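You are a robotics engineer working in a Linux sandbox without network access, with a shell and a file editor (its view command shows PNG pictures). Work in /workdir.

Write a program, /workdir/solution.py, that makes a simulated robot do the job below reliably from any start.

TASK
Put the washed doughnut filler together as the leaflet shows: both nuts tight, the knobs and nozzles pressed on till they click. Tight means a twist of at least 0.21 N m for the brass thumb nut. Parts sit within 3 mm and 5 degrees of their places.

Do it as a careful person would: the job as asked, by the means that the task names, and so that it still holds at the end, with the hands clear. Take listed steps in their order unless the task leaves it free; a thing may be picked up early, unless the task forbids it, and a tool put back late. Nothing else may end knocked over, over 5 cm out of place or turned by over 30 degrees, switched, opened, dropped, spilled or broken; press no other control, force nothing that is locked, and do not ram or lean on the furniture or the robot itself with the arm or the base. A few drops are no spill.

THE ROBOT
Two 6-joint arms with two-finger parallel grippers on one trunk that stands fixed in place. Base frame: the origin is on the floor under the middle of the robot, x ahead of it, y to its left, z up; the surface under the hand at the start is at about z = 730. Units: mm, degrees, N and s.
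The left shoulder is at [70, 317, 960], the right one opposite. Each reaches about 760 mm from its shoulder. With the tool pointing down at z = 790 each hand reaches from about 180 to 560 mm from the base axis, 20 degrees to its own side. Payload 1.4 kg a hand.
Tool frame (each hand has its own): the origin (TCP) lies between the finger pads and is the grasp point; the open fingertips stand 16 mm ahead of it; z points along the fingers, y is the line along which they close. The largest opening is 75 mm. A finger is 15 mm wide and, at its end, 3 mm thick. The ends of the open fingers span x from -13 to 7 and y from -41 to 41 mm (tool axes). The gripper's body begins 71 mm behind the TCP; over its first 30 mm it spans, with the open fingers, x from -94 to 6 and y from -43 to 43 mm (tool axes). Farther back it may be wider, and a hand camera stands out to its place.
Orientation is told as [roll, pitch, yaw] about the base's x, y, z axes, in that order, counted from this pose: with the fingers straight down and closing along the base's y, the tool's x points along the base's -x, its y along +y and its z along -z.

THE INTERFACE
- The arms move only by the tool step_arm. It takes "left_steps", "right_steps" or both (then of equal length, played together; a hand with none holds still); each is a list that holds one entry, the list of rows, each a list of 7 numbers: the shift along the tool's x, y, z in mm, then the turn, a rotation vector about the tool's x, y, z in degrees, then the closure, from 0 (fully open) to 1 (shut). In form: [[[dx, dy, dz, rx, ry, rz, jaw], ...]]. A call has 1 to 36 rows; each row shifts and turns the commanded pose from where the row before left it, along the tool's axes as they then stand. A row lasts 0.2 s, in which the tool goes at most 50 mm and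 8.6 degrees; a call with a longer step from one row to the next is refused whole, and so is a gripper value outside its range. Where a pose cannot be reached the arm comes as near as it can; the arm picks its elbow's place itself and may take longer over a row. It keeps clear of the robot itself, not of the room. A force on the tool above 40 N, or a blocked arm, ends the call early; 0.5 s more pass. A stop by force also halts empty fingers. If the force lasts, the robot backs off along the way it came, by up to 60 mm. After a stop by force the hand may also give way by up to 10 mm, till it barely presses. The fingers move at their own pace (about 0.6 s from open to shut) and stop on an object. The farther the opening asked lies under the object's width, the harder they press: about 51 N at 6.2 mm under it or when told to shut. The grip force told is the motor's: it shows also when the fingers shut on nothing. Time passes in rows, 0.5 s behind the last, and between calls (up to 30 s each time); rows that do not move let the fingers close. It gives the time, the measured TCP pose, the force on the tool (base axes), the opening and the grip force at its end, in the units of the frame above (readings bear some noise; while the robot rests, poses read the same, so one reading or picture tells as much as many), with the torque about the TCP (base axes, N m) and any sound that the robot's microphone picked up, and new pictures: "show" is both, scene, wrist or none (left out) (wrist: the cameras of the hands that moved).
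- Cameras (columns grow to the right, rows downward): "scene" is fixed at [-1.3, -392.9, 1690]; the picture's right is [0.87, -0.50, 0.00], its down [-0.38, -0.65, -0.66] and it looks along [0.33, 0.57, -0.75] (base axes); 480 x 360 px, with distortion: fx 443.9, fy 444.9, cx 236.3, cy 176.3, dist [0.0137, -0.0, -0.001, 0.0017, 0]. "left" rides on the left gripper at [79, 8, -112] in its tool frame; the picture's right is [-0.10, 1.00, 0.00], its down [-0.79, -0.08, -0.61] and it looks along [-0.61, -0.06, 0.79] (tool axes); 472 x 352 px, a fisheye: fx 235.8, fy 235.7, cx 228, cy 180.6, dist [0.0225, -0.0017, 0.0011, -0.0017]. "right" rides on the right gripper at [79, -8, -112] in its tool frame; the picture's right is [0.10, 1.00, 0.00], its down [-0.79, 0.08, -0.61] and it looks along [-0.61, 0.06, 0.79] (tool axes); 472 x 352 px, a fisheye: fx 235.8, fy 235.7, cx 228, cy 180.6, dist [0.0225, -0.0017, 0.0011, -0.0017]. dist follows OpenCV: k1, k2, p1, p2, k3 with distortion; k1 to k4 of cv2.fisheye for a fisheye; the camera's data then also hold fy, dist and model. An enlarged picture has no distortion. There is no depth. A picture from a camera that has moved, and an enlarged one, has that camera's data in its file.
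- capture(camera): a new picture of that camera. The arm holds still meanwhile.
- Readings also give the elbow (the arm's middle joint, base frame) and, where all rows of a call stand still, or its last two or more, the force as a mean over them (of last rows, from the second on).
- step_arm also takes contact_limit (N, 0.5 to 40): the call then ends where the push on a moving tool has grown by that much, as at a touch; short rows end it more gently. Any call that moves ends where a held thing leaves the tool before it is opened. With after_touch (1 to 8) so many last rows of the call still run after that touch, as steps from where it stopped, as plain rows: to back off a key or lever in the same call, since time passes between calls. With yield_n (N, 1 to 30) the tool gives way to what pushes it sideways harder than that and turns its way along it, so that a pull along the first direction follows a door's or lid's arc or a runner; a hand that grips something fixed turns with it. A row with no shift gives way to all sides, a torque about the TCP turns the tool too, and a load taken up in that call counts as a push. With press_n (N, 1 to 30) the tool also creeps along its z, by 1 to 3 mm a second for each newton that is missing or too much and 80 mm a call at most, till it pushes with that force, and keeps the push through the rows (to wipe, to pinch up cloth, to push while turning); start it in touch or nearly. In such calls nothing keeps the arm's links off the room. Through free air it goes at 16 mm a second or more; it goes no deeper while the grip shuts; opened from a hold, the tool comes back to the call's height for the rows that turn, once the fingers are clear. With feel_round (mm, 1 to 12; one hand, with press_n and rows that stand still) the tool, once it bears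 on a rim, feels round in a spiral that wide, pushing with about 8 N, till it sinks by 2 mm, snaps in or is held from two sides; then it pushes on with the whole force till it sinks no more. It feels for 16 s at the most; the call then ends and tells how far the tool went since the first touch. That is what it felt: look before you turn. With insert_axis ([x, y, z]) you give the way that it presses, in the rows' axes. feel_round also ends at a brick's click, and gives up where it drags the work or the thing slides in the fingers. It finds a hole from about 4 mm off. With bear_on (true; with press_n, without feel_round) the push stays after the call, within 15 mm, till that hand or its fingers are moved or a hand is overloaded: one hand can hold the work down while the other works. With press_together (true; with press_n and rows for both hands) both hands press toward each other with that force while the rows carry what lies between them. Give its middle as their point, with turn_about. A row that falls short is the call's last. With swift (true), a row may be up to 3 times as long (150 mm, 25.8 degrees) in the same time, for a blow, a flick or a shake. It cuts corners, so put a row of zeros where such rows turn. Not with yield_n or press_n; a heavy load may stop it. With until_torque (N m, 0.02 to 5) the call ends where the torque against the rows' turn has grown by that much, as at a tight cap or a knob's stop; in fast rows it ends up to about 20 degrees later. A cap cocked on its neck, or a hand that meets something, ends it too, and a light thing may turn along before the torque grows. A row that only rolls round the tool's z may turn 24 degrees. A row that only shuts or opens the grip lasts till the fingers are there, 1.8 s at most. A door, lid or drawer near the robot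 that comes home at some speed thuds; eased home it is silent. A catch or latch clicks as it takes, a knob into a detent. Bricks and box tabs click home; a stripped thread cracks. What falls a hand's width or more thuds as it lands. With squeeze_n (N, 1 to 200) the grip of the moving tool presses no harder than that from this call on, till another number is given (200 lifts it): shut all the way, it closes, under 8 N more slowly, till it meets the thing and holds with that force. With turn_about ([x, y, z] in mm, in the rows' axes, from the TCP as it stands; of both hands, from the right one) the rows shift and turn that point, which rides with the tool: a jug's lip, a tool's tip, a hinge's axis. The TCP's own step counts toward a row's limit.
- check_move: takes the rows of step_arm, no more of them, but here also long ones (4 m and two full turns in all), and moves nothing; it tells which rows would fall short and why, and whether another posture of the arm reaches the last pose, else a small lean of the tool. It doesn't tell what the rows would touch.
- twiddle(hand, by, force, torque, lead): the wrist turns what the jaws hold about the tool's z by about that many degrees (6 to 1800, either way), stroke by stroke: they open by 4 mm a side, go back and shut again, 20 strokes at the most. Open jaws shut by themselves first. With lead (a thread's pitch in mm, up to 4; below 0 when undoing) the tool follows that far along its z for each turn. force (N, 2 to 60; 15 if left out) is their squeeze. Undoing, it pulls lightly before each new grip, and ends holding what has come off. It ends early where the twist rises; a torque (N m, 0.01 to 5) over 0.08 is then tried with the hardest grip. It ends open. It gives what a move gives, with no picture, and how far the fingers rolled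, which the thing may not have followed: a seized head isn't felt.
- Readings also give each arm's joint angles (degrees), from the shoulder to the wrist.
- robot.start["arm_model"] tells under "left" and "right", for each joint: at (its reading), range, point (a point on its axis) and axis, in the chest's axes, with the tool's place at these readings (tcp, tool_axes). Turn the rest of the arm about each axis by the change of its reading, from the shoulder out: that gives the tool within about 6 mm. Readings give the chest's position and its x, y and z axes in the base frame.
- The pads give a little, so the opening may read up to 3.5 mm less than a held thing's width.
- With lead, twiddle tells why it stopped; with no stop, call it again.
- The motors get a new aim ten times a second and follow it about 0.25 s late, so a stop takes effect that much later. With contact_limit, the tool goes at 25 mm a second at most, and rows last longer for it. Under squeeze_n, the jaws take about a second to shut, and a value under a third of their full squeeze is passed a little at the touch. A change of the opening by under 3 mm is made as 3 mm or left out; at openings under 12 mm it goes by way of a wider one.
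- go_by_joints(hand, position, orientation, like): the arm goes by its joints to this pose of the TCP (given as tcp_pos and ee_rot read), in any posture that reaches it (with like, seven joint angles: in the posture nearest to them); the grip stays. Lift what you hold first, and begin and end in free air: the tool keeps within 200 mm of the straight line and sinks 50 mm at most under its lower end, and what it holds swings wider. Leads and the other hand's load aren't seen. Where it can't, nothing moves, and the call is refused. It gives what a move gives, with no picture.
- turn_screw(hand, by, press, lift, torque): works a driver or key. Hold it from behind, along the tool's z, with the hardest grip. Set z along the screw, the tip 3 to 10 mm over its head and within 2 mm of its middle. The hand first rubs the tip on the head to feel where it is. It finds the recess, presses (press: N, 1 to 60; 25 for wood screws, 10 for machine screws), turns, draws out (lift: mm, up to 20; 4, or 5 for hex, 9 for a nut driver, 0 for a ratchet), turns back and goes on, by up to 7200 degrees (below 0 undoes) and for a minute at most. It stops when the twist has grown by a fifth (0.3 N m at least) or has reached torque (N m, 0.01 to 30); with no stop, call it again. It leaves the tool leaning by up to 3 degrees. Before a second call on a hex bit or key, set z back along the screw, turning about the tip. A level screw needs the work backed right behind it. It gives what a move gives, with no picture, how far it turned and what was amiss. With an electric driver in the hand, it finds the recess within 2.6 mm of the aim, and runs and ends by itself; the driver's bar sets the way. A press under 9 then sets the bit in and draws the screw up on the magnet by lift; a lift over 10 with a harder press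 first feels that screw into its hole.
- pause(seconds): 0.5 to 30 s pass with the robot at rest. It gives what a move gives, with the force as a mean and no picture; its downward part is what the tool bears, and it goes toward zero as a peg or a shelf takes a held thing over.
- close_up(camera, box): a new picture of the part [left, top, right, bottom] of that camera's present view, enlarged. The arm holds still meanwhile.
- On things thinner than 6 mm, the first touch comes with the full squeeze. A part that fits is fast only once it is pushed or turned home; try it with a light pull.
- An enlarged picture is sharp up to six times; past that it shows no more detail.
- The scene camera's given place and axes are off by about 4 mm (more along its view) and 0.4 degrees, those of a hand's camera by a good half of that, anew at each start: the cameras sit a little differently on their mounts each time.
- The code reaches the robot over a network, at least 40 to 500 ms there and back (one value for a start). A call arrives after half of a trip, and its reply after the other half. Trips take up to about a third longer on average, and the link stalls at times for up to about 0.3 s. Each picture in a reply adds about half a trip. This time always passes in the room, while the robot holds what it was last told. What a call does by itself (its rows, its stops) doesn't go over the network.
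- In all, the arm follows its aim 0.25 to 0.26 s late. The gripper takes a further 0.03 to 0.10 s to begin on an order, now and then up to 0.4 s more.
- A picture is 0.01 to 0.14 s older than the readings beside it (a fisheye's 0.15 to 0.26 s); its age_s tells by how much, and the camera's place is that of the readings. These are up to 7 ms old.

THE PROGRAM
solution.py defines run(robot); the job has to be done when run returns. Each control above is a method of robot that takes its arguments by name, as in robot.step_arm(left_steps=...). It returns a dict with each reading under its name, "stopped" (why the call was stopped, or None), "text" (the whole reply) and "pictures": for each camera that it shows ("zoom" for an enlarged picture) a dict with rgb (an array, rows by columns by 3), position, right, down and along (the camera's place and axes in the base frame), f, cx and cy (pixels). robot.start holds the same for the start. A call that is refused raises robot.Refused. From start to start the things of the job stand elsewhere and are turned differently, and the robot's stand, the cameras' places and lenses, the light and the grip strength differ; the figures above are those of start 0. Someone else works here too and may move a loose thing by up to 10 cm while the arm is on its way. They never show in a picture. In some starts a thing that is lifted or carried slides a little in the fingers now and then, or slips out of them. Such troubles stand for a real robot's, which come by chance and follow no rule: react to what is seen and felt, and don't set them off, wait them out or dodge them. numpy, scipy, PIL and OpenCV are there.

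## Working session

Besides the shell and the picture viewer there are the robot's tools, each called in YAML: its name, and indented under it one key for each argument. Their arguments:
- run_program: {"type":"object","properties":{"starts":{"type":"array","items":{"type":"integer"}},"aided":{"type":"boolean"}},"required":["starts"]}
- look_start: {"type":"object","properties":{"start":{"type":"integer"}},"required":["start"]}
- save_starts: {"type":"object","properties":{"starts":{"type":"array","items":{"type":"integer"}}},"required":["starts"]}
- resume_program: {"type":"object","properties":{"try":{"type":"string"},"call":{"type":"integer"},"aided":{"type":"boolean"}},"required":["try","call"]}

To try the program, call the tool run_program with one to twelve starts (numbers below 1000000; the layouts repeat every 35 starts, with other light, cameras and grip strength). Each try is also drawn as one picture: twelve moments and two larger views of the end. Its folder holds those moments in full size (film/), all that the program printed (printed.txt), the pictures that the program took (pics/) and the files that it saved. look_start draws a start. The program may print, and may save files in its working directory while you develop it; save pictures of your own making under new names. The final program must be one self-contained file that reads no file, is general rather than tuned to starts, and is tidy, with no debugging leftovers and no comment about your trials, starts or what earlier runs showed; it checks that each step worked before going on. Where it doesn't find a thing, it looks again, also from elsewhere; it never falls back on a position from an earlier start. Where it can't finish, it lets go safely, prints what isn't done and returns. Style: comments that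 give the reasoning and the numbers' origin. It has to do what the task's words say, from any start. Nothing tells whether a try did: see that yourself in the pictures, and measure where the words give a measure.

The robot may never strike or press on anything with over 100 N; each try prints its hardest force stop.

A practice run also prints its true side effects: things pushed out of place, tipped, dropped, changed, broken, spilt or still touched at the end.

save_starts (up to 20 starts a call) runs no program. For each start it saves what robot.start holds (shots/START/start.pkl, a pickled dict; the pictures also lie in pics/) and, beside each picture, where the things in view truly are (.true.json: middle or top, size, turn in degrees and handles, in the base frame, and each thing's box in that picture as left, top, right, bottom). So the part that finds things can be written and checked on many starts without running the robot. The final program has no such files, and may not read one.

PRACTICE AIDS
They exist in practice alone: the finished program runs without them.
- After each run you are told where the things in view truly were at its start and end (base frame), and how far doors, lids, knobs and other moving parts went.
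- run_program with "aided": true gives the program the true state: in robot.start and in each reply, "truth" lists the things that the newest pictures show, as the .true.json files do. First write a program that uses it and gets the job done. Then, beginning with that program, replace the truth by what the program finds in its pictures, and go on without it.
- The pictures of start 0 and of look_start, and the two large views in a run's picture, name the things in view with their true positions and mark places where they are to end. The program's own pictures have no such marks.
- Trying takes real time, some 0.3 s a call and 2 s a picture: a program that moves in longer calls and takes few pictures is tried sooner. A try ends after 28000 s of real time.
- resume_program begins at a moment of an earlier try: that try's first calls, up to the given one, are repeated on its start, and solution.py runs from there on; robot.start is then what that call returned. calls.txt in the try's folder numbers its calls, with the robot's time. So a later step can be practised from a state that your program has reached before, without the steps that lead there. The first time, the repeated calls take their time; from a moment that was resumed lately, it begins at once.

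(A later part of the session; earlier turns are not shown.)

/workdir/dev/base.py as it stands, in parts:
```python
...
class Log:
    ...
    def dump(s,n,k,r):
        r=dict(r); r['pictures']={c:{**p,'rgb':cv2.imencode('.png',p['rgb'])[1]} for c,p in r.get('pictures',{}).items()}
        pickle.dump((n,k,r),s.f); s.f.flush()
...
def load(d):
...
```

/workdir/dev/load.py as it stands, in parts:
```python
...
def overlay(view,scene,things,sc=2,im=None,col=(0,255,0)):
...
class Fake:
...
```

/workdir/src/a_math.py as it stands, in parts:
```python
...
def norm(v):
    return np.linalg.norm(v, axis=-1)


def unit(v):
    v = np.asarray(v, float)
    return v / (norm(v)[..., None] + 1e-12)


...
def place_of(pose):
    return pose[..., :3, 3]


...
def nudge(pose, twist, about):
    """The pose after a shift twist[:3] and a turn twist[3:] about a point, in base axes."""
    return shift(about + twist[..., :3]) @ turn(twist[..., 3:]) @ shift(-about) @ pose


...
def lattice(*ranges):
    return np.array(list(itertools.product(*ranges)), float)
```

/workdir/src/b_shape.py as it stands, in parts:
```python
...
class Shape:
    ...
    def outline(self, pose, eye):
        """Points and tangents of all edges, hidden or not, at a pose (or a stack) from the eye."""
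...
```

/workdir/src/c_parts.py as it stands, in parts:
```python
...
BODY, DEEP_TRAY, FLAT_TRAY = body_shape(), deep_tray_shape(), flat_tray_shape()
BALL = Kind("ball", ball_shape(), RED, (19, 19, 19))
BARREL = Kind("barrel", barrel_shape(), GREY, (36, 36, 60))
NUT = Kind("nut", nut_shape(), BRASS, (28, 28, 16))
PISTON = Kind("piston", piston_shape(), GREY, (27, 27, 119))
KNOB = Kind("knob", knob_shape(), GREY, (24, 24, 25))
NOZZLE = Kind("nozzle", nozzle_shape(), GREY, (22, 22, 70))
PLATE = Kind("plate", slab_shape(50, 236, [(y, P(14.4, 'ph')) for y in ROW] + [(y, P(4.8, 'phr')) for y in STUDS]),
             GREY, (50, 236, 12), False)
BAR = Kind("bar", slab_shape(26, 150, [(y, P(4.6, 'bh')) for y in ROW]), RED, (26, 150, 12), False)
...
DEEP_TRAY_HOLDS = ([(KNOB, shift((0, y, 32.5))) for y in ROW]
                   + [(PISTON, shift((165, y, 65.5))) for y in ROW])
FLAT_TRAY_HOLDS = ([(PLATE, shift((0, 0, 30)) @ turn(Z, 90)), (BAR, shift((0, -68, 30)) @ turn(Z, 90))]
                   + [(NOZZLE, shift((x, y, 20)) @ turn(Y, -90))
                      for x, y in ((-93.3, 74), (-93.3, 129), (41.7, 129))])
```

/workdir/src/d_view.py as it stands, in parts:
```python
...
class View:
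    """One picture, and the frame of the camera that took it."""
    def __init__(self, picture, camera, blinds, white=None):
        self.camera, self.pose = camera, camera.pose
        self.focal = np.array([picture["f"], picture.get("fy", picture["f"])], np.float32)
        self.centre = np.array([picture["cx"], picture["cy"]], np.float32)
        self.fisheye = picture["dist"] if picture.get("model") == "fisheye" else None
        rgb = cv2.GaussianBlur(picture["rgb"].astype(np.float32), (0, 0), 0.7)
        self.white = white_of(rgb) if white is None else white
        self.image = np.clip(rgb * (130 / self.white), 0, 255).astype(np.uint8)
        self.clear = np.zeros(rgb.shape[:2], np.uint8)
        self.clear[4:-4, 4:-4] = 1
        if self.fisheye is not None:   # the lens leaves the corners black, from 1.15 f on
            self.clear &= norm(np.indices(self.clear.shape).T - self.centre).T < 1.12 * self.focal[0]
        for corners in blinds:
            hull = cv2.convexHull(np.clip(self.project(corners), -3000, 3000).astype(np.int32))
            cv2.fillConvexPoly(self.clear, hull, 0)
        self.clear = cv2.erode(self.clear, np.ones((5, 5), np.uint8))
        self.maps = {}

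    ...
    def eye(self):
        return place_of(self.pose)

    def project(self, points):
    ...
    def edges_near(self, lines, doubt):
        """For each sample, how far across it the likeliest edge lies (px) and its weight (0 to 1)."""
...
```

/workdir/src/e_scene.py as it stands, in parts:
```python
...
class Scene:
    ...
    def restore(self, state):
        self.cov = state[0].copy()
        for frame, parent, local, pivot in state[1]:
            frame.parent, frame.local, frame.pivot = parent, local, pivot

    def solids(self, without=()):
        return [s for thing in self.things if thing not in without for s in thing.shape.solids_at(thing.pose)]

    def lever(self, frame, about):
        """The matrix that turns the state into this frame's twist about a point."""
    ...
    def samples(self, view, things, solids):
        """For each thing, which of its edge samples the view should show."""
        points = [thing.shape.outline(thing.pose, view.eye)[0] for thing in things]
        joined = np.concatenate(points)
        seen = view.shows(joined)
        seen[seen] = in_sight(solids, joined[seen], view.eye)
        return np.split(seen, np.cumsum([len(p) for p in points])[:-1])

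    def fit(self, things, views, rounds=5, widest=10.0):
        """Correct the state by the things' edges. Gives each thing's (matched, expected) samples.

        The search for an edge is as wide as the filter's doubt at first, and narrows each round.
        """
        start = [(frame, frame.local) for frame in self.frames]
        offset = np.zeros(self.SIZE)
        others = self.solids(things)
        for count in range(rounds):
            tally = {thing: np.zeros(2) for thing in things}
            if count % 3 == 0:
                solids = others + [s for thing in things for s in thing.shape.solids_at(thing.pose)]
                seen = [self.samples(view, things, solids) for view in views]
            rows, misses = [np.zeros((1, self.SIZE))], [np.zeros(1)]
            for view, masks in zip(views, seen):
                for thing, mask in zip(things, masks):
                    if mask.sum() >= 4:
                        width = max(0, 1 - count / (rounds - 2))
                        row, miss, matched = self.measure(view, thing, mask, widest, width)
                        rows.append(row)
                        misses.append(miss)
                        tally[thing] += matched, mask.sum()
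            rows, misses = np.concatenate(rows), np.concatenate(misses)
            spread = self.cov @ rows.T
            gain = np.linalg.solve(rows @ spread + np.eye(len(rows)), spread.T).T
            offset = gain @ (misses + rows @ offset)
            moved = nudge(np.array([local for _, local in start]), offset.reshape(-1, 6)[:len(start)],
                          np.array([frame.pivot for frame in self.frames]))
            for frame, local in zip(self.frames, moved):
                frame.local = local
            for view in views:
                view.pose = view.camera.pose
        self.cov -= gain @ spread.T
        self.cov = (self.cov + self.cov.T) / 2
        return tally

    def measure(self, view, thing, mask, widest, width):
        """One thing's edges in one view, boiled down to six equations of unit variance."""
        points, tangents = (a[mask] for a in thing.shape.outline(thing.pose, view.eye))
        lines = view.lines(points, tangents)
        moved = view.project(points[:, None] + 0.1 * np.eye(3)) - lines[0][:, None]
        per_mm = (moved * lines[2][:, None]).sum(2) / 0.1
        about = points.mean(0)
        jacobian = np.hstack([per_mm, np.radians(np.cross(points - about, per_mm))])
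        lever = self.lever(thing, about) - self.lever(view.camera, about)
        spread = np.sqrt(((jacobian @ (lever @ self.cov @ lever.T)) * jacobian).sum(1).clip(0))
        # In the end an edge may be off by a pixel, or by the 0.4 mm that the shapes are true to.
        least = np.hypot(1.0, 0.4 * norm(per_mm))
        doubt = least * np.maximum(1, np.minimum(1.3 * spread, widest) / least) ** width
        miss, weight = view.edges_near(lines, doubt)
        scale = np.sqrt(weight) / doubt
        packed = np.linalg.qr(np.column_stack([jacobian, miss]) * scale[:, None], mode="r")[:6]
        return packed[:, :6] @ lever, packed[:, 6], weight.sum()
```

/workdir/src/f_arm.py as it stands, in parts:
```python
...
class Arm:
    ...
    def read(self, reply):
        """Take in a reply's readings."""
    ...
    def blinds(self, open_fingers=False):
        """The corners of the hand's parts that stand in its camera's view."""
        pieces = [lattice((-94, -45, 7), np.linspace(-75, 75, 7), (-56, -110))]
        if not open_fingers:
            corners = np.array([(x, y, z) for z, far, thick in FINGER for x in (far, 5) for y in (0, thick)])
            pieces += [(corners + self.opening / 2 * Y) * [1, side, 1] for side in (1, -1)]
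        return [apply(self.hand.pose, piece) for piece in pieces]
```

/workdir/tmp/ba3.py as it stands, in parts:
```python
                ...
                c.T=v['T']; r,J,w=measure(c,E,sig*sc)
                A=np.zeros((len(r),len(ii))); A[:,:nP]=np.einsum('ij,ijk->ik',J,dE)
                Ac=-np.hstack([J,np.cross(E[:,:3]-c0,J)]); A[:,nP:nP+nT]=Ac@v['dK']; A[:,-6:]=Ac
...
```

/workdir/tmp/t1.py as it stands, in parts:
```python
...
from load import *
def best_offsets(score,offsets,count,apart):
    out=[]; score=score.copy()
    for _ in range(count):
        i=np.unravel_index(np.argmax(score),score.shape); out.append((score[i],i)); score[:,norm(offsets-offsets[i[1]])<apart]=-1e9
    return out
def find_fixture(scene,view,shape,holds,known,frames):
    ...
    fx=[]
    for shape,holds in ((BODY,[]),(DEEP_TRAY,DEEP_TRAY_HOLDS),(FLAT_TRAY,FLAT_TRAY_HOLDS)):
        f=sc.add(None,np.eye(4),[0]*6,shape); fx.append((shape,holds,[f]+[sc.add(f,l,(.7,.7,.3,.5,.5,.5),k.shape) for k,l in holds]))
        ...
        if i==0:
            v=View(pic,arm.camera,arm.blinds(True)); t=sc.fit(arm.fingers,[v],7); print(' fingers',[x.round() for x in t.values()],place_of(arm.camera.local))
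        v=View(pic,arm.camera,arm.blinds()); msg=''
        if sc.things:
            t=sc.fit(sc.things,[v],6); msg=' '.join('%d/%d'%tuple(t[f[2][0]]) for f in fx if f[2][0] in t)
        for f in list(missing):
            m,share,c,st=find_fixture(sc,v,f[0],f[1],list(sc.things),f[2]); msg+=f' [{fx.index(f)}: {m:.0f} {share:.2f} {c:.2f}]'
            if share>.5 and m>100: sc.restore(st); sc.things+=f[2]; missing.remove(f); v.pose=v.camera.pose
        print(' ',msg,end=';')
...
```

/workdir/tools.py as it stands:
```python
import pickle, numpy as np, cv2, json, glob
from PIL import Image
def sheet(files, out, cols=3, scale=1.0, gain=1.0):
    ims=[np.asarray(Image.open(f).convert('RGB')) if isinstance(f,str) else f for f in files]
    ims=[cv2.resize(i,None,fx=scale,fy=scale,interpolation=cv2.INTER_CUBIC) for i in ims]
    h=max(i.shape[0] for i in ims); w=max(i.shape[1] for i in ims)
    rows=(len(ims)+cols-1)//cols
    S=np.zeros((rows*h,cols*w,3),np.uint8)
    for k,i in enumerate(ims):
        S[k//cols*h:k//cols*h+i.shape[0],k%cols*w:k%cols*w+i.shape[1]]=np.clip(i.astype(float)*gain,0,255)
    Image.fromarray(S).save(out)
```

View /workdir/tmp/s.png

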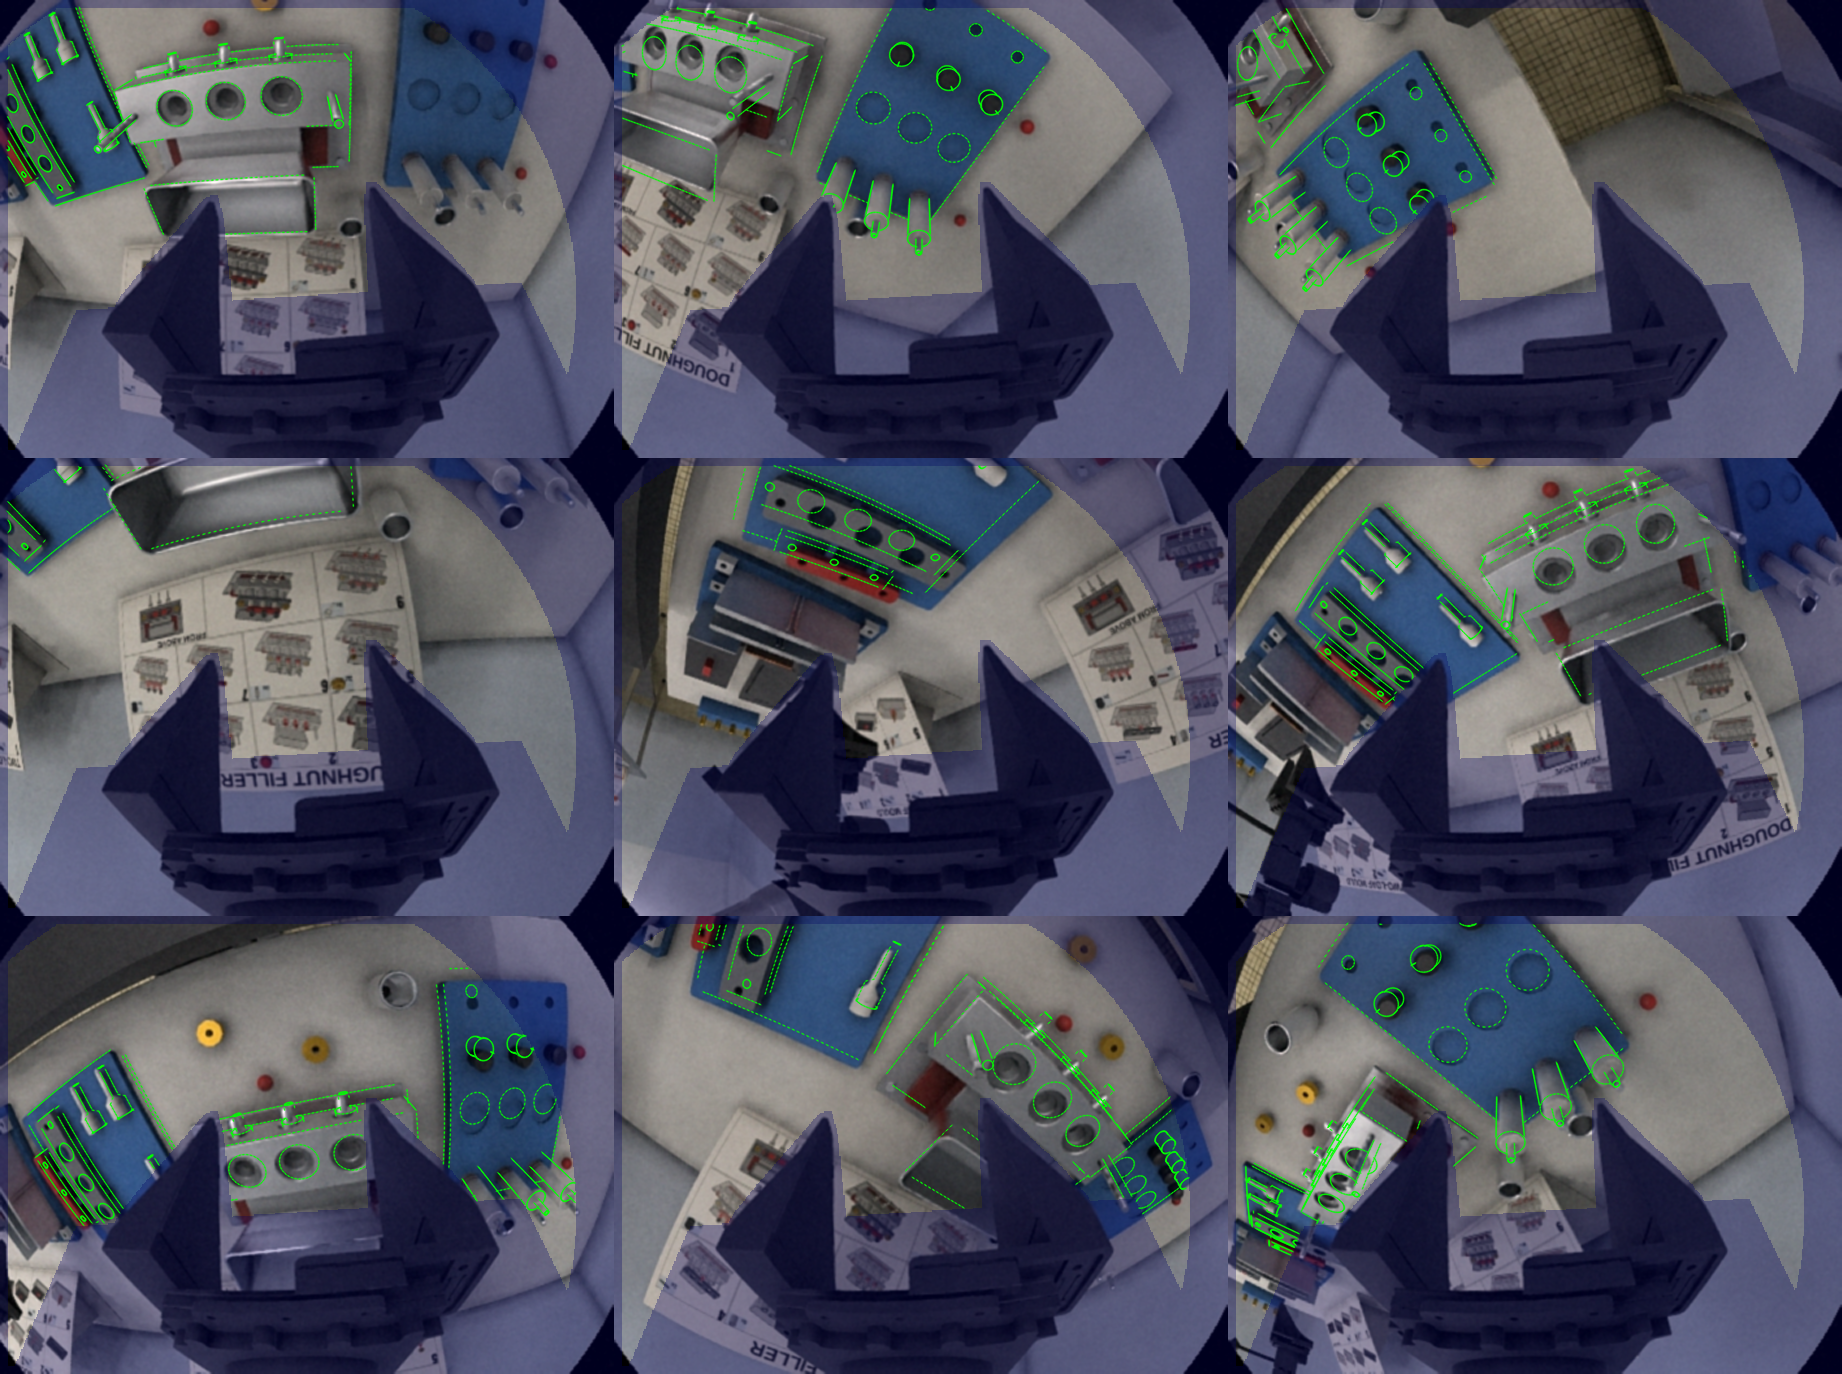

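```bash
cd /workdir; python - <<'E'
p='src/d_view.py'; s=open(p).read()
s=s.replace("norm(np.indices(self.clear.shape).T - self.centre).T < 1.12 * self.focal[0]","norm(np.indices(self.clear.shape).T - self.centre[::-1]).T < 1.13 * self.focal[0]")
open(p,'w').write(s)
p='src/f_arm.py'; s=open(p).read()
s=s.replace("pieces = [lattice((-94, -45, 7), np.linspace(-75, 75, 7), (-56, -110))]","""wide = self.opening / 2 + 20
        pieces = [np.vstack([lattice((-60, 7), (-wide, 0, wide), [-56]), lattice((-60, 15), (-45, 45), (-75, -130))])]""")
open(p,'w').write(s)
p='src/e_scene.py'; s=open(p).read()
s=s.replace("""    def fit(self, things, views, rounds=5, widest=10.0):
""","""    def first_guess(self, things, view):
        \"\"\"The state that explains the sideways shift at which the things' edges match best.\"\"\"
        masks = self.samples(view, things, self.solids())
        points, tangents = (np.concatenate(a)[np.concatenate(masks)][::3]
                            for a in zip(*[thing.shape.outline(thing.pose, view.eye) for thing in things]))
        if len(points) < 20:
            return np.zeros(self.SIZE)
        about = points.mean(0)
        across = np.linalg.svd(unit(about - view.eye)[None])[2][1:]
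        row = across @ (self.lever(things[0], about) - self.lever(view.camera, about))[:3]
        cov = row @ self.cov @ row.T + 0.3 * np.eye(2)
        shifts = lattice(*[np.linspace(-4, 4, 21)] * 2)
        shifts = shifts[norm(shifts) <= 4] @ np.linalg.cholesky(cov).T
        votes = view.votes(points, tangents, shifts @ across, 2)[0]
        return self.cov @ row.T @ np.linalg.solve(cov, shifts[np.argmax(votes)])

    def fit(self, things, views, rounds=5, widest=10.0, guess=None):
""")
s=s.replace("""        start = [(frame, frame.local) for frame in self.frames]
        offset = np.zeros(self.SIZE)
        others = self.solids(things)
""","""        start = np.array([frame.local for frame in self.frames])
        pivots = np.array([frame.pivot for frame in self.frames])

        def move_to(state):
            for frame, local in zip(self.frames, nudge(start, state.reshape(-1, 6)[:len(start)], pivots)):
                frame.local = local
            for view in views:
                view.pose = view.camera.pose
            return state

        offset = move_to(np.zeros(self.SIZE) if guess is None else guess)
        others = self.solids(things)
""")
s=s.replace("""            offset = gain @ (misses + rows @ offset)
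            moved = nudge(np.array([local for _, local in start]), offset.reshape(-1, 6)[:len(start)],
                          np.array([frame.pivot for frame in self.frames]))
            for frame, local in zip(self.frames, moved):
                frame.local = local
            for view in views:
                view.pose = view.camera.pose
""","""            offset = move_to(gain @ (misses + rows @ offset))
""")
s=s.replace("scale = np.sqrt(weight) / doubt","scale = 0.6 * np.sqrt(weight) / doubt    # neighbouring samples share their errors")
open(p,'w').write(s)
p='tmp/t1.py'; s=open(p).read()
s=s.replace("t=sc.fit(sc.things,[v],6);","t=sc.fit(sc.things,[v],8,4,sc.first_guess(sc.things,v));")
s=s.replace("share>.5 and m>100","share>.36 and m>200")
s=s.replace("t=sc.fit(arm.fingers,[v],7)","t=sc.fit(arm.fingers,[v],8,10,sc.first_guess(arm.fingers,v))")
open(p,'w').write(s)
E
python tmp/t1.py "(1,2,7,8,11,12,16,4)"
```

```text
start 1
 fingers [array([25., 43.]), array([25., 42.])] [  80.62   10.67 -111.48]
   [0: 207 0.38 0.44] [1: 317 0.50 0.26] [2: 414 0.60 0.49];  228/604 170/250 22/48;  99/315 159/246 0/0;  144/440 134/197 6/19;  46/74 81/102 0/0;  90/180 34/41 0/0;  94/163 7/14 37/56;  59/114 0/0 46/75;  1/10 0/0 37/57;  149/343 0/0 101/183;  246/561 43/67 130/194;  116/300 200/283 85/125;  157/440 108/199 44/85;  93/283 114/156 58/96;
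 [(array([433., 280.]), np.float64(1.0)), (array([320., 529.]), np.float64(1.4)), (array([400., -14.]), np.float64(-1.2))] 7.8
start 2
 fingers [array([33., 44.]), array([30., 44.])] [  78.99    8.22 -112.47]
   [0: 242 0.45 0.46] [1: 422 0.60 0.36] [2: 500 0.65 0.51];  310/602 145/240 24/80;  140/340 146/224 0/0;  196/472 131/188 1/7;  48/100 100/127 0/0;  117/182 80/111 1/14;  140/207 27/35 46/83;  114/191 0/0 58/105;  23/90 0/0 62/99;  222/508 0/0 56/150;  281/553 76/123 125/178;  81/204 166/256 58/88;  135/378 106/188 43/88;  161/328 116/154 99/132;
 [(array([409., 267.]), np.float64(-1.4)), (array([321., 520.]), np.float64(-2.7)), (array([373., -67.]), np.float64(-12.4))] 7.8
start 7
 fingers [array([34., 44.]), array([29., 44.])] [  76.99    9.67 -112.54]
   [0: 308 0.54 0.43] [1: 307 0.65 0.30] [2: 481 0.66 0.48];  306/554 173/280 3/9;  44/94 176/245 0/0;  111/234 148/221 0/0;  1/10 86/104 0/0;  52/78 93/120 0/0;  109/170 75/101 34/58;  115/178 16/21 70/100;  55/139 0/0 61/123;  240/574 23/35 85/152;  272/559 130/191 123/171;  110/250 139/201 80/108;  136/426 78/104 48/122;  199/382 159/205 76/101;
 [(array([424., 208.]), np.float64(-1.4)), (array([396., 478.]), np.float64(-15.7)), (array([ 410., -100.]), np.float64(-2.2))] 8.5
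start 8
 fingers [array([34., 44.]), array([24., 44.])] [  75.98   12.79 -112.3 ]
   [0: 231 0.40 0.45] [1: 324 0.51 0.33] [2: 307 0.54 0.35];  254/568 145/214 12/28;  85/186 152/243 0/0;  181/388 134/196 0/0;  2/15 50/85 0/0;  27/68 27/47 0/0;  42/125 13/28 31/61;  50/118 0/0 46/81;  41/73 0/0 51/107;  257/542 13/26 72/140;  265/556 96/151 78/133;  127/253 146/220 55/94;  186/513 99/184 45/91;  170/368 112/177 51/99;
 [(array([355., 224.]), np.float64(0.1)), (array([285., 479.]), np.float64(0.3)), (array([ 322., -110.]), np.float64(-0.9))] 7.7
start 11
 fingers [array([33., 43.]), array([22., 43.])] [  79.5     7.63 -110.57]
   [0: 202 0.36 0.41] [1: 308 0.50 0.31] [2: 261 0.49 0.38];  227/532 151/240 10/24;  45/143 169/245 0/0;  61/200 119/192 0/0;  22/36 99/134 0/0;  82/161 65/89 0/0;  97/211 16/34 18/47;  89/169 0/4 44/79;  16/64 0/0 44/86;  193/487 2/15 126/175;  241/560 93/152 82/140;  112/277 135/246 43/86;  177/496 92/184 71/96;  40/107 161/210 67/104;
 [(array([426., 235.]), np.float64(0.4)), (array([360., 491.]), np.float64(-2.4)), (array([377., -87.]), np.float64(5.1))] 8.2
start 12
 fingers [array([34., 44.]), array([22., 44.])] [  79.09    8.72 -112.95]
   [0: 269 0.49 0.46] [1: 355 0.55 0.29] [2: 460 0.62 0.54];  283/598 130/243 34/70;  114/334 128/225 0/0;  146/434 136/176 0/0;  41/83 90/125 0/0;  113/186 43/66 1/6;  116/183 11/21 47/99;  90/157 0/0 97/135;  8/35 0/0 87/141;  199/453 0/0 103/172;  243/563 46/89 119/176;  78/222 188/281 64/79;  131/408 118/217 41/124;  91/263 84/141 45/63;
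 [(array([415., 277.]), np.float64(-0.1)), (array([298., 550.]), np.float64(3.1)), (array([476., -60.]), np.float64(7.1))] 9.5
start 16
 fingers [array([33., 43.]), array([27., 43.])] [  79.13    9.42 -112.63]
   [0: 209 0.38 0.44] [1: 399 0.57 0.33] [2: 495 0.65 0.48];  281/590 171/279 23/68;  102/289 155/236 0/0;  123/373 122/181 0/0;  47/71 107/138 0/0;  93/173 82/115 0/0;  103/179 24/32 51/91;  81/149 0/0 68/123;  8/31 0/0 57/89;  180/418 0/0 80/177;  252/566 78/124 135/185;  108/247 165/270 41/78;  175/458 104/182 52/95;  86/227 137/176 69/109;
 [(array([423., 282.]), np.float64(0.8)), (array([349., 537.]), np.float64(0.6)), (array([434., -40.]), np.float64(-10.2))] 9.2
start 4
 fingers [array([35., 44.]), array([26., 44.])] [  76.21    9.8  -110.86]
   [0: 268 0.46 0.43] [1: 346 0.54 0.32] [2: 328 0.58 0.36];  247/446 129/197 0/0;  33/55 144/202 0/0;  103/202 175/236 0/0;  0/0 39/49 0/0;  24/29 19/28 0/0;  40/61 7/13 29/47;  46/65 0/0 36/66;  15/26 0/0 47/74;  190/384 0/0 86/166;  296/565 67/94 99/143;  146/308 186/264 52/94;  219/551 129/196 35/94;  295/513 127/167 29/73;
 [(array([393., 216.]), np.float64(-0.9)), (array([337., 489.]), np.float64(-2.6)), (array([ 386., -117.]), np.float64(7.8))] 8.9
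```

View /workdir/tmp/s.png

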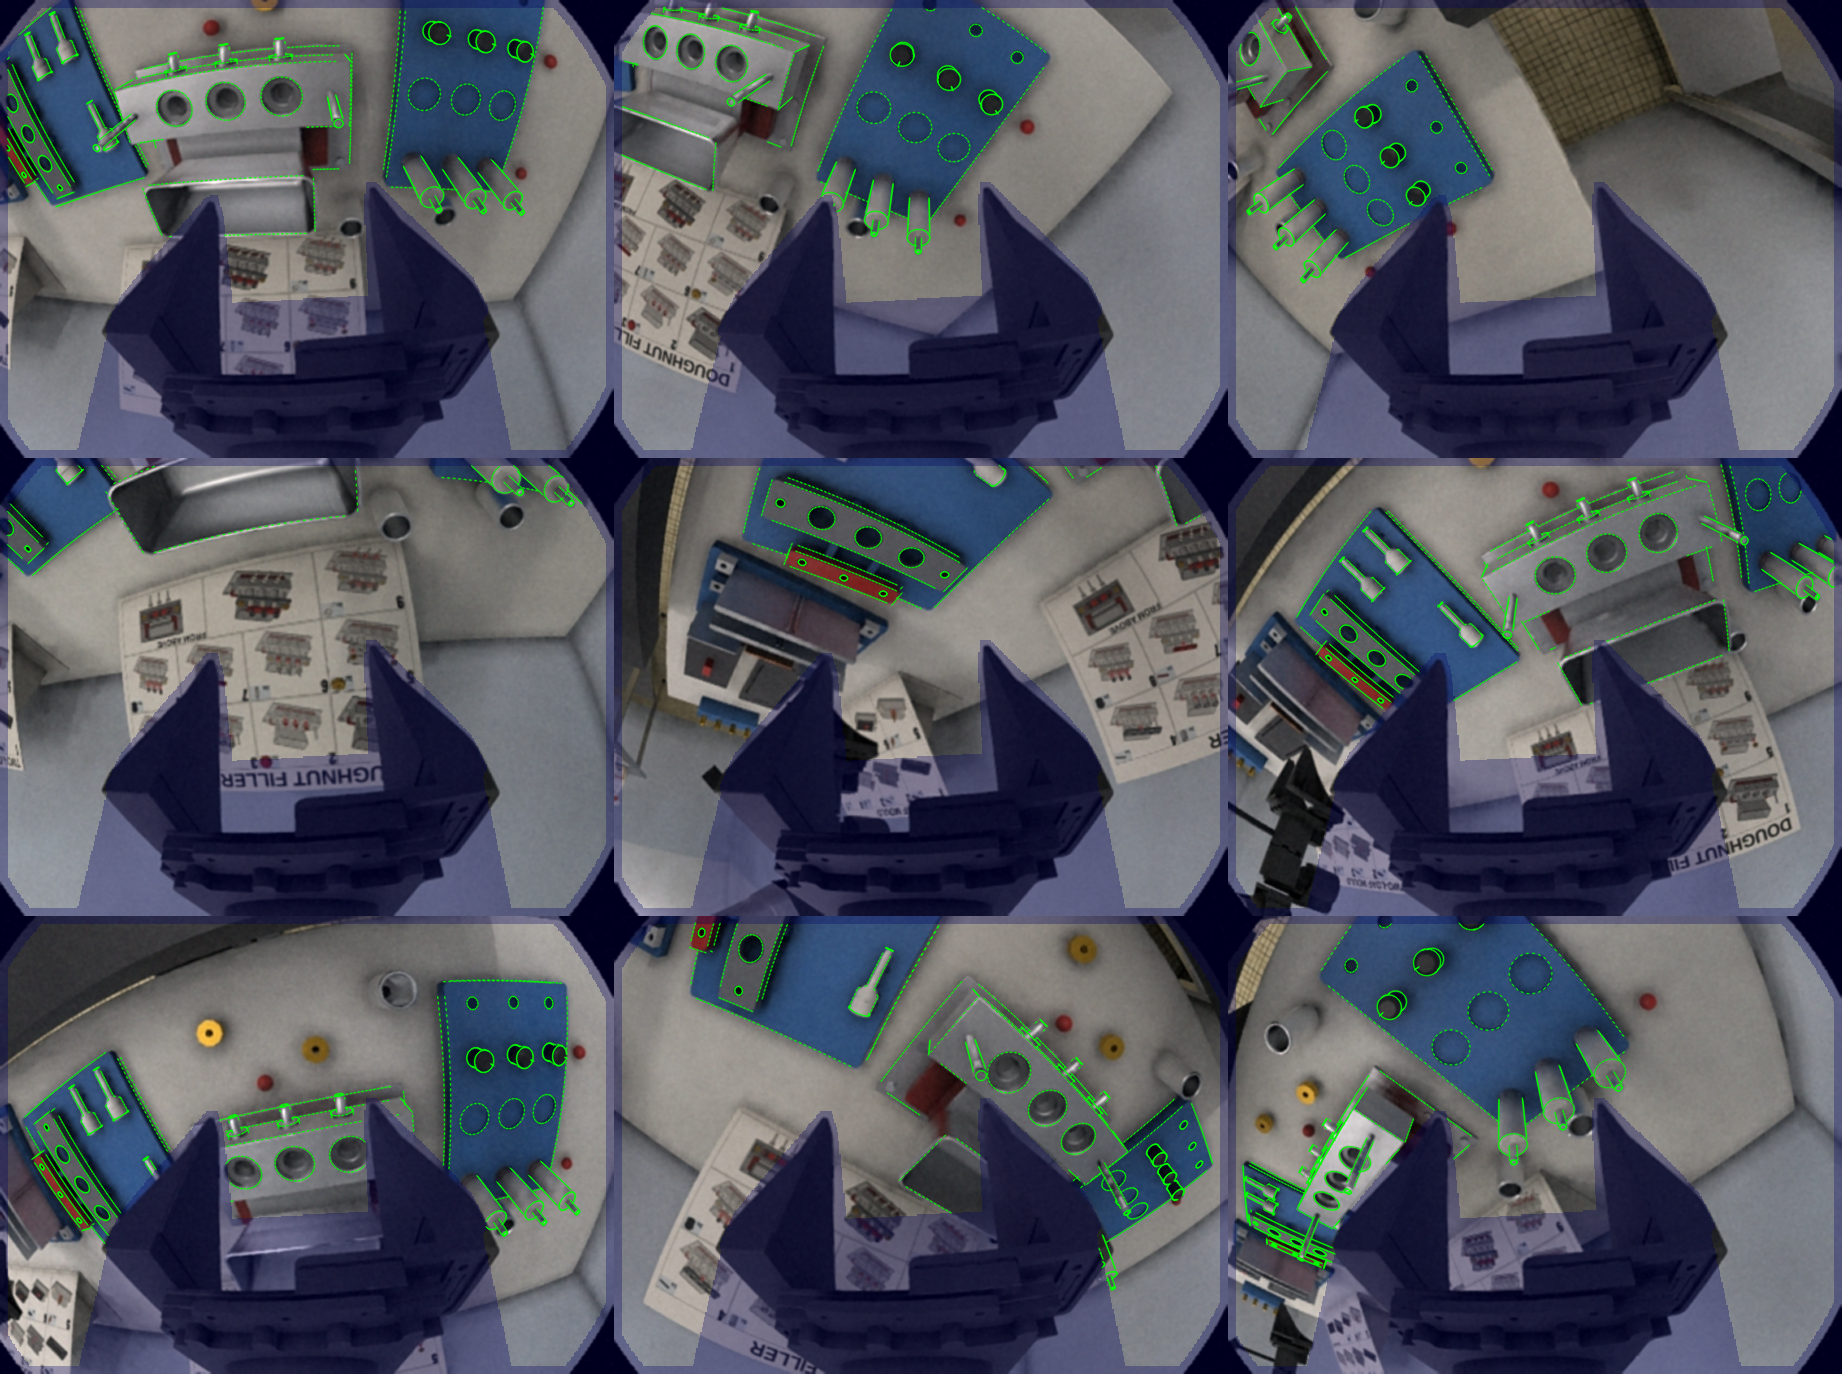

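```bash
cd /workdir; cat > dev/dims.py <<'E'
from load import *
import load as LD
SRC=open('/workdir/src/c_parts.py').read()
def build(pv):
    g=dict(vars(LD)); g['P']=lambda v,k: pv.get(k,v); exec(SRC,g)
    return [g['BODY'],g['DEEP_TRAY'],g['FLAT_TRAY']]+[g[k].shape for k in 'BALL BARREL NUT PISTON KNOB NOZZLE PLATE BAR'.split()]
BASE=[BODY,DEEP_TRAY,FLAT_TRAY]+[k.shape for k in (BALL,BARREL,NUT,PISTON,KNOB,NOZZLE,PLATE,BAR)]
KEYS=list(PD); VAR={id(s):[] for s in BASE}
_eye=np.array([-300,40,400.])
for j,k in enumerate(KEYS):
    for s,t in zip(BASE,build({k:PD[k]+1e-4})):
        a,b=s.outline(np.eye(4),_eye)[0],t.outline(np.eye(4),_eye)[0]
        if a.shape!=b.shape:
            t=build({k:PD[k]-1e-4})[BASE.index(s)]; VAR[id(s)].append((j,t,-1e-4))
        elif abs(a-b).max()>1e-9: VAR[id(s)].append((j,t,1e-4))
NF=(len(KEYS)+2)//3
class DimScene(Scene):
    SIZE=6*(46+NF)
    def __init__(s,mean=None,cov=None):
        super().__init__(); s.df=[s.add(None,np.eye(4),[0]*6) for _ in range(NF)]
        s.di=np.array([6*(j//3)+j%3 for j in range(len(KEYS))])
        s.cov[np.ix_(s.di,s.di)]=cov if cov is not None else np.eye(len(KEYS))*1.5**2
        if mean is not None:
            for j,m in enumerate(mean): s.df[j//3].local[j%3,3]=m
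    def dims(s): return np.concatenate([place_of(f.local) for f in s.df])[:len(KEYS)]
    def measure(self, view, thing, mask, widest, width):
        points, tangents = thing.shape.outline(thing.pose, view.eye)
        var=VAR.get(id(thing.shape),[]); c=view.__dict__.setdefault('D',{})
        if thing not in c: c[thing]=np.stack([(t.outline(thing.pose,view.eye)[0]-points)/h for j,t,h in var],-1) if var else np.zeros(points.shape+(0,))
        js=[j for j,_,_ in var]; D=c[thing][mask]; points=points[mask]+D@self.dims()[js]; tangents=tangents[mask]
        lines = view.lines(points, tangents)
        moved = view.project(points[:, None] + 0.1 * np.eye(3)) - lines[0][:, None]
        per_mm = (moved * lines[2][:, None]).sum(2) / 0.1
        about = points.mean(0)
        jacobian = np.hstack([per_mm, np.radians(np.cross(points - about, per_mm)),np.einsum('ij,ijk->ik',per_mm,D)])
        lever = np.vstack([self.lever(thing, about) - self.lever(view.camera, about),np.eye(self.SIZE)[self.di[js]]])
        spread = np.sqrt(((jacobian @ (lever @ self.cov @ lever.T)) * jacobian).sum(1).clip(0))
        least = np.hypot(1.0, 0.4 * norm(per_mm))*1.15
        doubt = least * np.maximum(1, np.minimum(1.3 * spread, widest) / least) ** width
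        miss, weight = view.edges_near(lines, doubt)
        scale = 0.6*np.sqrt(weight) / doubt; n=jacobian.shape[1]
        packed = np.linalg.qr(np.column_stack([jacobian, miss]) * scale[:, None], mode="r")[:n]
        return packed[:, :n] @ lever, packed[:, n], weight.sum()
E
python - <<'E'
s=open('/workdir/tmp/t1.py').read()
open('/workdir/dev/fix0.py','w').write(s[s.index('def best_offsets'):s.index('out={}')])
E
cat > tmp/t2.py <<'E'
import sys; sys.path.insert(0,'dev')
from dims import *
exec(open('dev/fix0.py').read())
mean=cov=None; ims=[]
for run in sys.argv[1:]:
    L=loadlog('runs/'+run); sc=DimScene(mean,cov); arm=Arm(Fake(L[0][2]),sc,'left'); t0=time.process_time()
    fx=[]
    for shape,holds in ((BODY,[]),(DEEP_TRAY,DEEP_TRAY_HOLDS),(FLAT_TRAY,FLAT_TRAY_HOLDS)):
        f=sc.add(None,np.eye(4),[0]*6,shape); fx.append((shape,holds,[f]+[sc.add(f,l,(.5,.5,.1,.3,.3,.3),k.shape) for k,l in holds]))
    missing=list(fx); sh=[]
    if run.startswith('008'): L=[x for x in loadlog('runs/006_start3')[:30]]+L[1:98]
    first=True
    for i,(n,k,r) in enumerate(L):
        if n!='step_arm' or 'left' not in r['pictures']: continue
        arm.read(r); pic=r['pictures']['left']
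        if first:
            v=View(pic,arm.camera,arm.blinds(True)); sc.fit(arm.fingers,[v],8,10,sc.first_guess(arm.fingers,v)); first=False
        v=View(pic,arm.camera,arm.blinds()); vs=[v]; j=i+1
        while j<len(L) and L[j][0]=='close_up' and L[j][1]['camera']=='left': vs.append(View(L[j][2]['pictures']['zoom'],arm.camera,arm.blinds(),v.white)); j+=1
        if sc.things:
            t=sc.fit(sc.things,vs,6,4,sc.first_guess(sc.things,v)); m=sum(t.values()); sh.append(m[0]/(m[1]+1))
        for f in list(missing):
            m,share,c,st=find_fixture(sc,v,f[0],f[1],list(sc.things),f[2])
            if share>.36 and m>200 and c>.25: sc.restore(st); sc.things+=f[2]; missing.remove(f); v.pose=v.camera.pose
        if run.startswith('008') and len(vs)>2: ims.append([overlay(x,sc,sc.things,1.3) for x in vs[1:]])
    print(run,len(missing),np.array(sh).round(2),round(time.process_time()-t0))
    if not missing and np.median(sh)>.45:
        mean=sc.dims(); cov=sc.cov[np.ix_(sc.di,sc.di)]; cov=cov*2+np.eye(len(KEYS))*.1**2
print({k:(round(PD[k]+float(m),1),round(float(c)**.5,1)) for k,m,c in zip(KEYS,mean,np.diag(cov))})
pickle.dump(ims,open('tmp/ims.pkl','wb'))
E
(python tmp/t2.py 009_start4 006_start0 009_start7 006_start5 008_start3 > tmp/o1.txt &  python tmp/t2.py 009_start2 006_start7 009_start16 006_start10 006_start13 > tmp/o2.txt; wait); cat tmp/o1.txt tmp/o2.txt
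```

```text
009_start4 0 [0.66 0.75 0.71 0.77 0.73 0.72 0.82 0.81 0.7  0.67 0.71 0.59 0.65 0.65 0.66 0.65] 11
006_start0 0 [0.66 0.58 0.55 0.64 0.54 0.55 0.56 0.6  0.57 0.47 0.79 0.68 0.74 0.73 0.63 0.55 0.64 0.56] 25
009_start7 0 [0.65 0.73 0.67 0.7  0.69 0.69 0.75 0.65 0.62 0.67 0.69 0.6  0.62 0.62 0.62 0.63] 11
006_start5 0 [0.68 0.7  0.74 0.65 0.72 0.58 0.63 0.64 0.68 0.57 0.6  0.55 0.58 0.57 0.48 0.68 0.65 0.63 0.73 0.63 0.61 0.6  0.62] 30
008_start3 0 [0.73 0.71 0.66 0.71 0.74 0.63 0.62 0.62 0.66 0.62 0.55 0.7  0.7  0.55 0.57 0.52 0.62 0.64 0.65 0.6  0.58 0.58 0.65 0.6  0.6  0.68] 39
{'H': (75.2, 0.4), 'bx': (32.9, 0.1), 'by': (120.3, 0.2), 'bz': (31.5, 0.5), 'baz': (6.8, 0.5), 'bax0': (-38.4, 0.2), 'bax1': (124.3, 0.6), 'bay': (129.3, 0.2), 'hz': (135.0, 0.5), 'hx0': (53.6, 0.3), 'hx1': (119.2, 0.5), 'hy': (82.8, 0.2), 'sr': (19.6, 0.1), 'flr': (11.0, 0.1), 'sgr': (5.0, 0.2), 'flx': (36.9, 0.2), 'sgx': (51.2, 8.5), 'sgtr': (3.7, 0.2), 'sgt': (52.5, 0.2), 'sgz': (50.3, 0.5), 'str': (2.7, 0.1), 'stz': (150.2, 0.5), 'lz': (20.0, 0.2), 'lx0': (-85.3, 0.3), 'lx1': (205.6, 0.4), 'ly': (87.5, 0.2), 'lhx': (-60.4, 0.3), 'lhr': (6.9, 0.1), 'lpx': (75.1, 0.3), 'lpr': (20.0, 0.1), 'rz': (11.3, 0.2), 'rx0': (-140.0, 0.4), 'rx1': (141.1, 0.6), 'ry0': (-86.3, 0.5), 'ry1': (154.8, 0.3), 'bir': (14.5, 8.5), 'bhr': (5.0, 8.5), 'pr': (13.5, 0.1), 'ptz': (35.7, 0.2), 'psr': (3.7, 0.2), 'ptr': (4.1, 0.2), 'kr0': (10.8, 0.1), 'kr': (11.8, 0.1), 'kbz': (-11.1, 0.3), 'kz': (9.0, 0.2), 'nr': (10.9, 0.1), 'ntr': (3.7, 0.1), 'nc2': (-4.9, 0.7), 'nc': (-13.1, 0.7), 'nb': (-34.8, 0.5), 'nt': (35.2, 0.5), 'ph': (14.4, 0.2), 'phr': (4.8, 0.2), 'bh': (4.8, 0.2)}
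009_start2 0 [0.61 0.66 0.62 0.59 0.61 0.68 0.69 0.67 0.56 0.65 0.69 0.62 0.63 0.63 0.65 0.63] 11
006_start7 0 [0.67 0.78 0.74 0.74 0.71 0.69 0.6  0.58 0.66 0.49 0.56 0.5  0.49 0.6  0.64 0.66 0.67 0.73 0.75 0.6  0.63 0.64 0.67] 38
009_start16 0 [0.61 0.63 0.58 0.68 0.63 0.68 0.71 0.68 0.6  0.62 0.64 0.61 0.64 0.6  0.61 0.61] 11
006_start10 0 [0.63 0.71 0.74 0.7  0.61 0.58 0.58 0.6  0.54 0.49 0.61 0.59 0.58 0.6  0.58 0.65 0.61 0.68 0.61 0.64 0.62 0.53 0.58] 20
006_start13 0 [0.72 0.74 0.62 0.64 0.63 0.57 0.58 0.53 0.68 0.6  0.47 0.57 0.57 0.63 0.65 0.64 0.68 0.68 0.74 0.66 0.6  0.56 0.58] 24
{'H': (74.8, 0.5), 'bx': (32.8, 0.1), 'by': (120.5, 0.2), 'bz': (31.8, 0.5), 'baz': (5.0, 0.6), 'bax0': (-39.7, 0.2), 'bax1': (118.3, 0.8), 'bay': (130.2, 0.2), 'hz': (136.2, 0.5), 'hx0': (56.4, 0.3), 'hx1': (118.0, 0.4), 'hy': (82.6, 0.2), 'sr': (19.3, 0.1), 'flr': (11.1, 0.2), 'sgr': (4.2, 0.3), 'flx': (37.1, 0.2), 'sgx': (51.1, 8.4), 'sgtr': (2.9, 0.3), 'sgt': (52.7, 0.2), 'sgz': (50.8, 0.5), 'str': (3.1, 0.1), 'stz': (155.3, 0.7), 'lz': (20.2, 0.3), 'lx0': (-85.4, 0.4), 'lx1': (205.5, 0.4), 'ly': (87.6, 0.2), 'lhx': (-60.4, 0.4), 'lhr': (6.7, 0.2), 'lpx': (75.1, 0.3), 'lpr': (20.1, 0.2), 'rz': (5.5, 0.4), 'rx0': (-141.1, 0.4), 'rx1': (145.4, 0.6), 'ry0': (-91.9, 0.6), 'ry1': (157.5, 0.3), 'bir': (14.5, 8.5), 'bhr': (5.0, 8.5), 'pr': (13.6, 0.1), 'ptz': (35.8, 0.3), 'psr': (3.8, 0.2), 'ptr': (3.9, 0.2), 'kr0': (10.8, 0.2), 'kr': (11.8, 0.1), 'kbz': (-10.7, 0.5), 'kz': (9.0, 0.4), 'nr': (11.0, 0.2), 'ntr': (3.9, 0.1), 'nc2': (-5.3, 0.8), 'nc': (-13.1, 0.7), 'nb': (-35.2, 0.5), 'nt': (35.3, 0.5), 'ph': (14.3, 0.1), 'phr': (4.6, 0.2), 'bh': (4.8, 0.2)}
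```

```bash
cd /workdir; python - <<'E'
import re
p='src/c_parts.py'; s=open(p).read()
new=dict(H=75.0,bx=33.0,by=120.3,bz=32.0,baz=6.0,bax0=-39.0,bax1=121.0,bay=130.0,hz=135.5,hx0=55.0,hx1=119.0,hy=82.7,sr=19.5,flx=37.0,sgr=5.0,sgt=52.7,sgz=50.5,stz=152.0,lz=20.0,lx0=-85.2,lx1=205.3,lhx=-60.0,lhr=6.9,lpr=20.0,rz=10.0,rx0=-140.0,rx1=141.0,ry0=-87.0,ry1=155.0,ptz=35.6,psr=3.8,kr0=10.8,kr=11.8,kbz=-11.5,ntr=3.8,nc2=-5.2,nb=-34.7,bh=4.8)
for k,v in new.items(): s,n=re.subn(r"P\([-\d.]+, '%s'\)"%k,"P(%s, '%s')"%(v,k),s); assert n,k
open(p,'w').write(s)
E
python tmp/t2.py 008_start3; python - <<'E'
import pickle,sys; sys.path.insert(0,'/workdir')
from tools import sheet
I=pickle.load(open('/workdir/tmp/ims.pkl','rb'))
sheet([I[1][0],I[2][0],I[5][0],I[8][0],I[9][0],I[10][0]],'/workdir/tmp/s.png',cols=3,gain=1.2)
E
```

```text
008_start3 0 [0.74 0.72 0.63 0.7  0.74 0.66 0.62 0.62 0.64 0.61 0.57 0.7  0.7  0.59 0.6  0.52 0.61 0.63 0.65 0.61 0.61 0.59 0.65 0.6  0.59 0.69] 40
{'H': (74.9, 0.5), 'bx': (32.7, 0.2), 'by': (120.5, 0.2), 'bz': (31.7, 0.5), 'baz': (6.6, 0.5), 'bax0': (-37.9, 0.2), 'bax1': (121.1, 1.2), 'bay': (129.7, 0.2), 'hz': (135.2, 0.6), 'hx0': (54.3, 0.4), 'hx1': (120.2, 0.7), 'hy': (83.1, 0.3), 'sr': (18.7, 0.1), 'flr': (11.0, 0.1), 'sgr': (5.0, 0.2), 'flx': (36.9, 0.2), 'sgx': (51.0, 2.1), 'sgtr': (3.9, 0.2), 'sgt': (52.4, 0.2), 'sgz': (50.7, 0.5), 'str': (2.4, 0.1), 'stz': (151.3, 0.6), 'lz': (20.3, 0.2), 'lx0': (-85.4, 0.4), 'lx1': (205.9, 0.5), 'ly': (87.6, 0.2), 'lhx': (-60.4, 0.4), 'lhr': (6.9, 0.2), 'lpx': (75.0, 0.3), 'lpr': (19.9, 0.1), 'rz': (11.6, 0.2), 'rx0': (-139.6, 0.5), 'rx1': (140.6, 0.7), 'ry0': (-86.3, 0.5), 'ry1': (154.6, 0.4), 'bir': (14.5, 2.1), 'bhr': (5.0, 2.1), 'pr': (13.5, 0.1), 'ptz': (36.3, 0.3), 'psr': (3.6, 0.2), 'ptr': (2.6, 0.3),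 'kr0': (10.7, 0.1), 'kr': (11.8, 0.1), 'kbz': (-11.0, 0.3), 'kz': (9.3, 0.3), 'nr': (11.0, 0.1), 'ntr': (3.7, 0.1), 'nc2': (-5.2, 2.1), 'nc': (-13.2, 0.8), 'nb': (-34.7, 0.6), 'nt': (35.0, 0.6), 'ph': (14.5, 0.2), 'phr': (5.0, 0.2), 'bh': (5.1, 0.3)}
```

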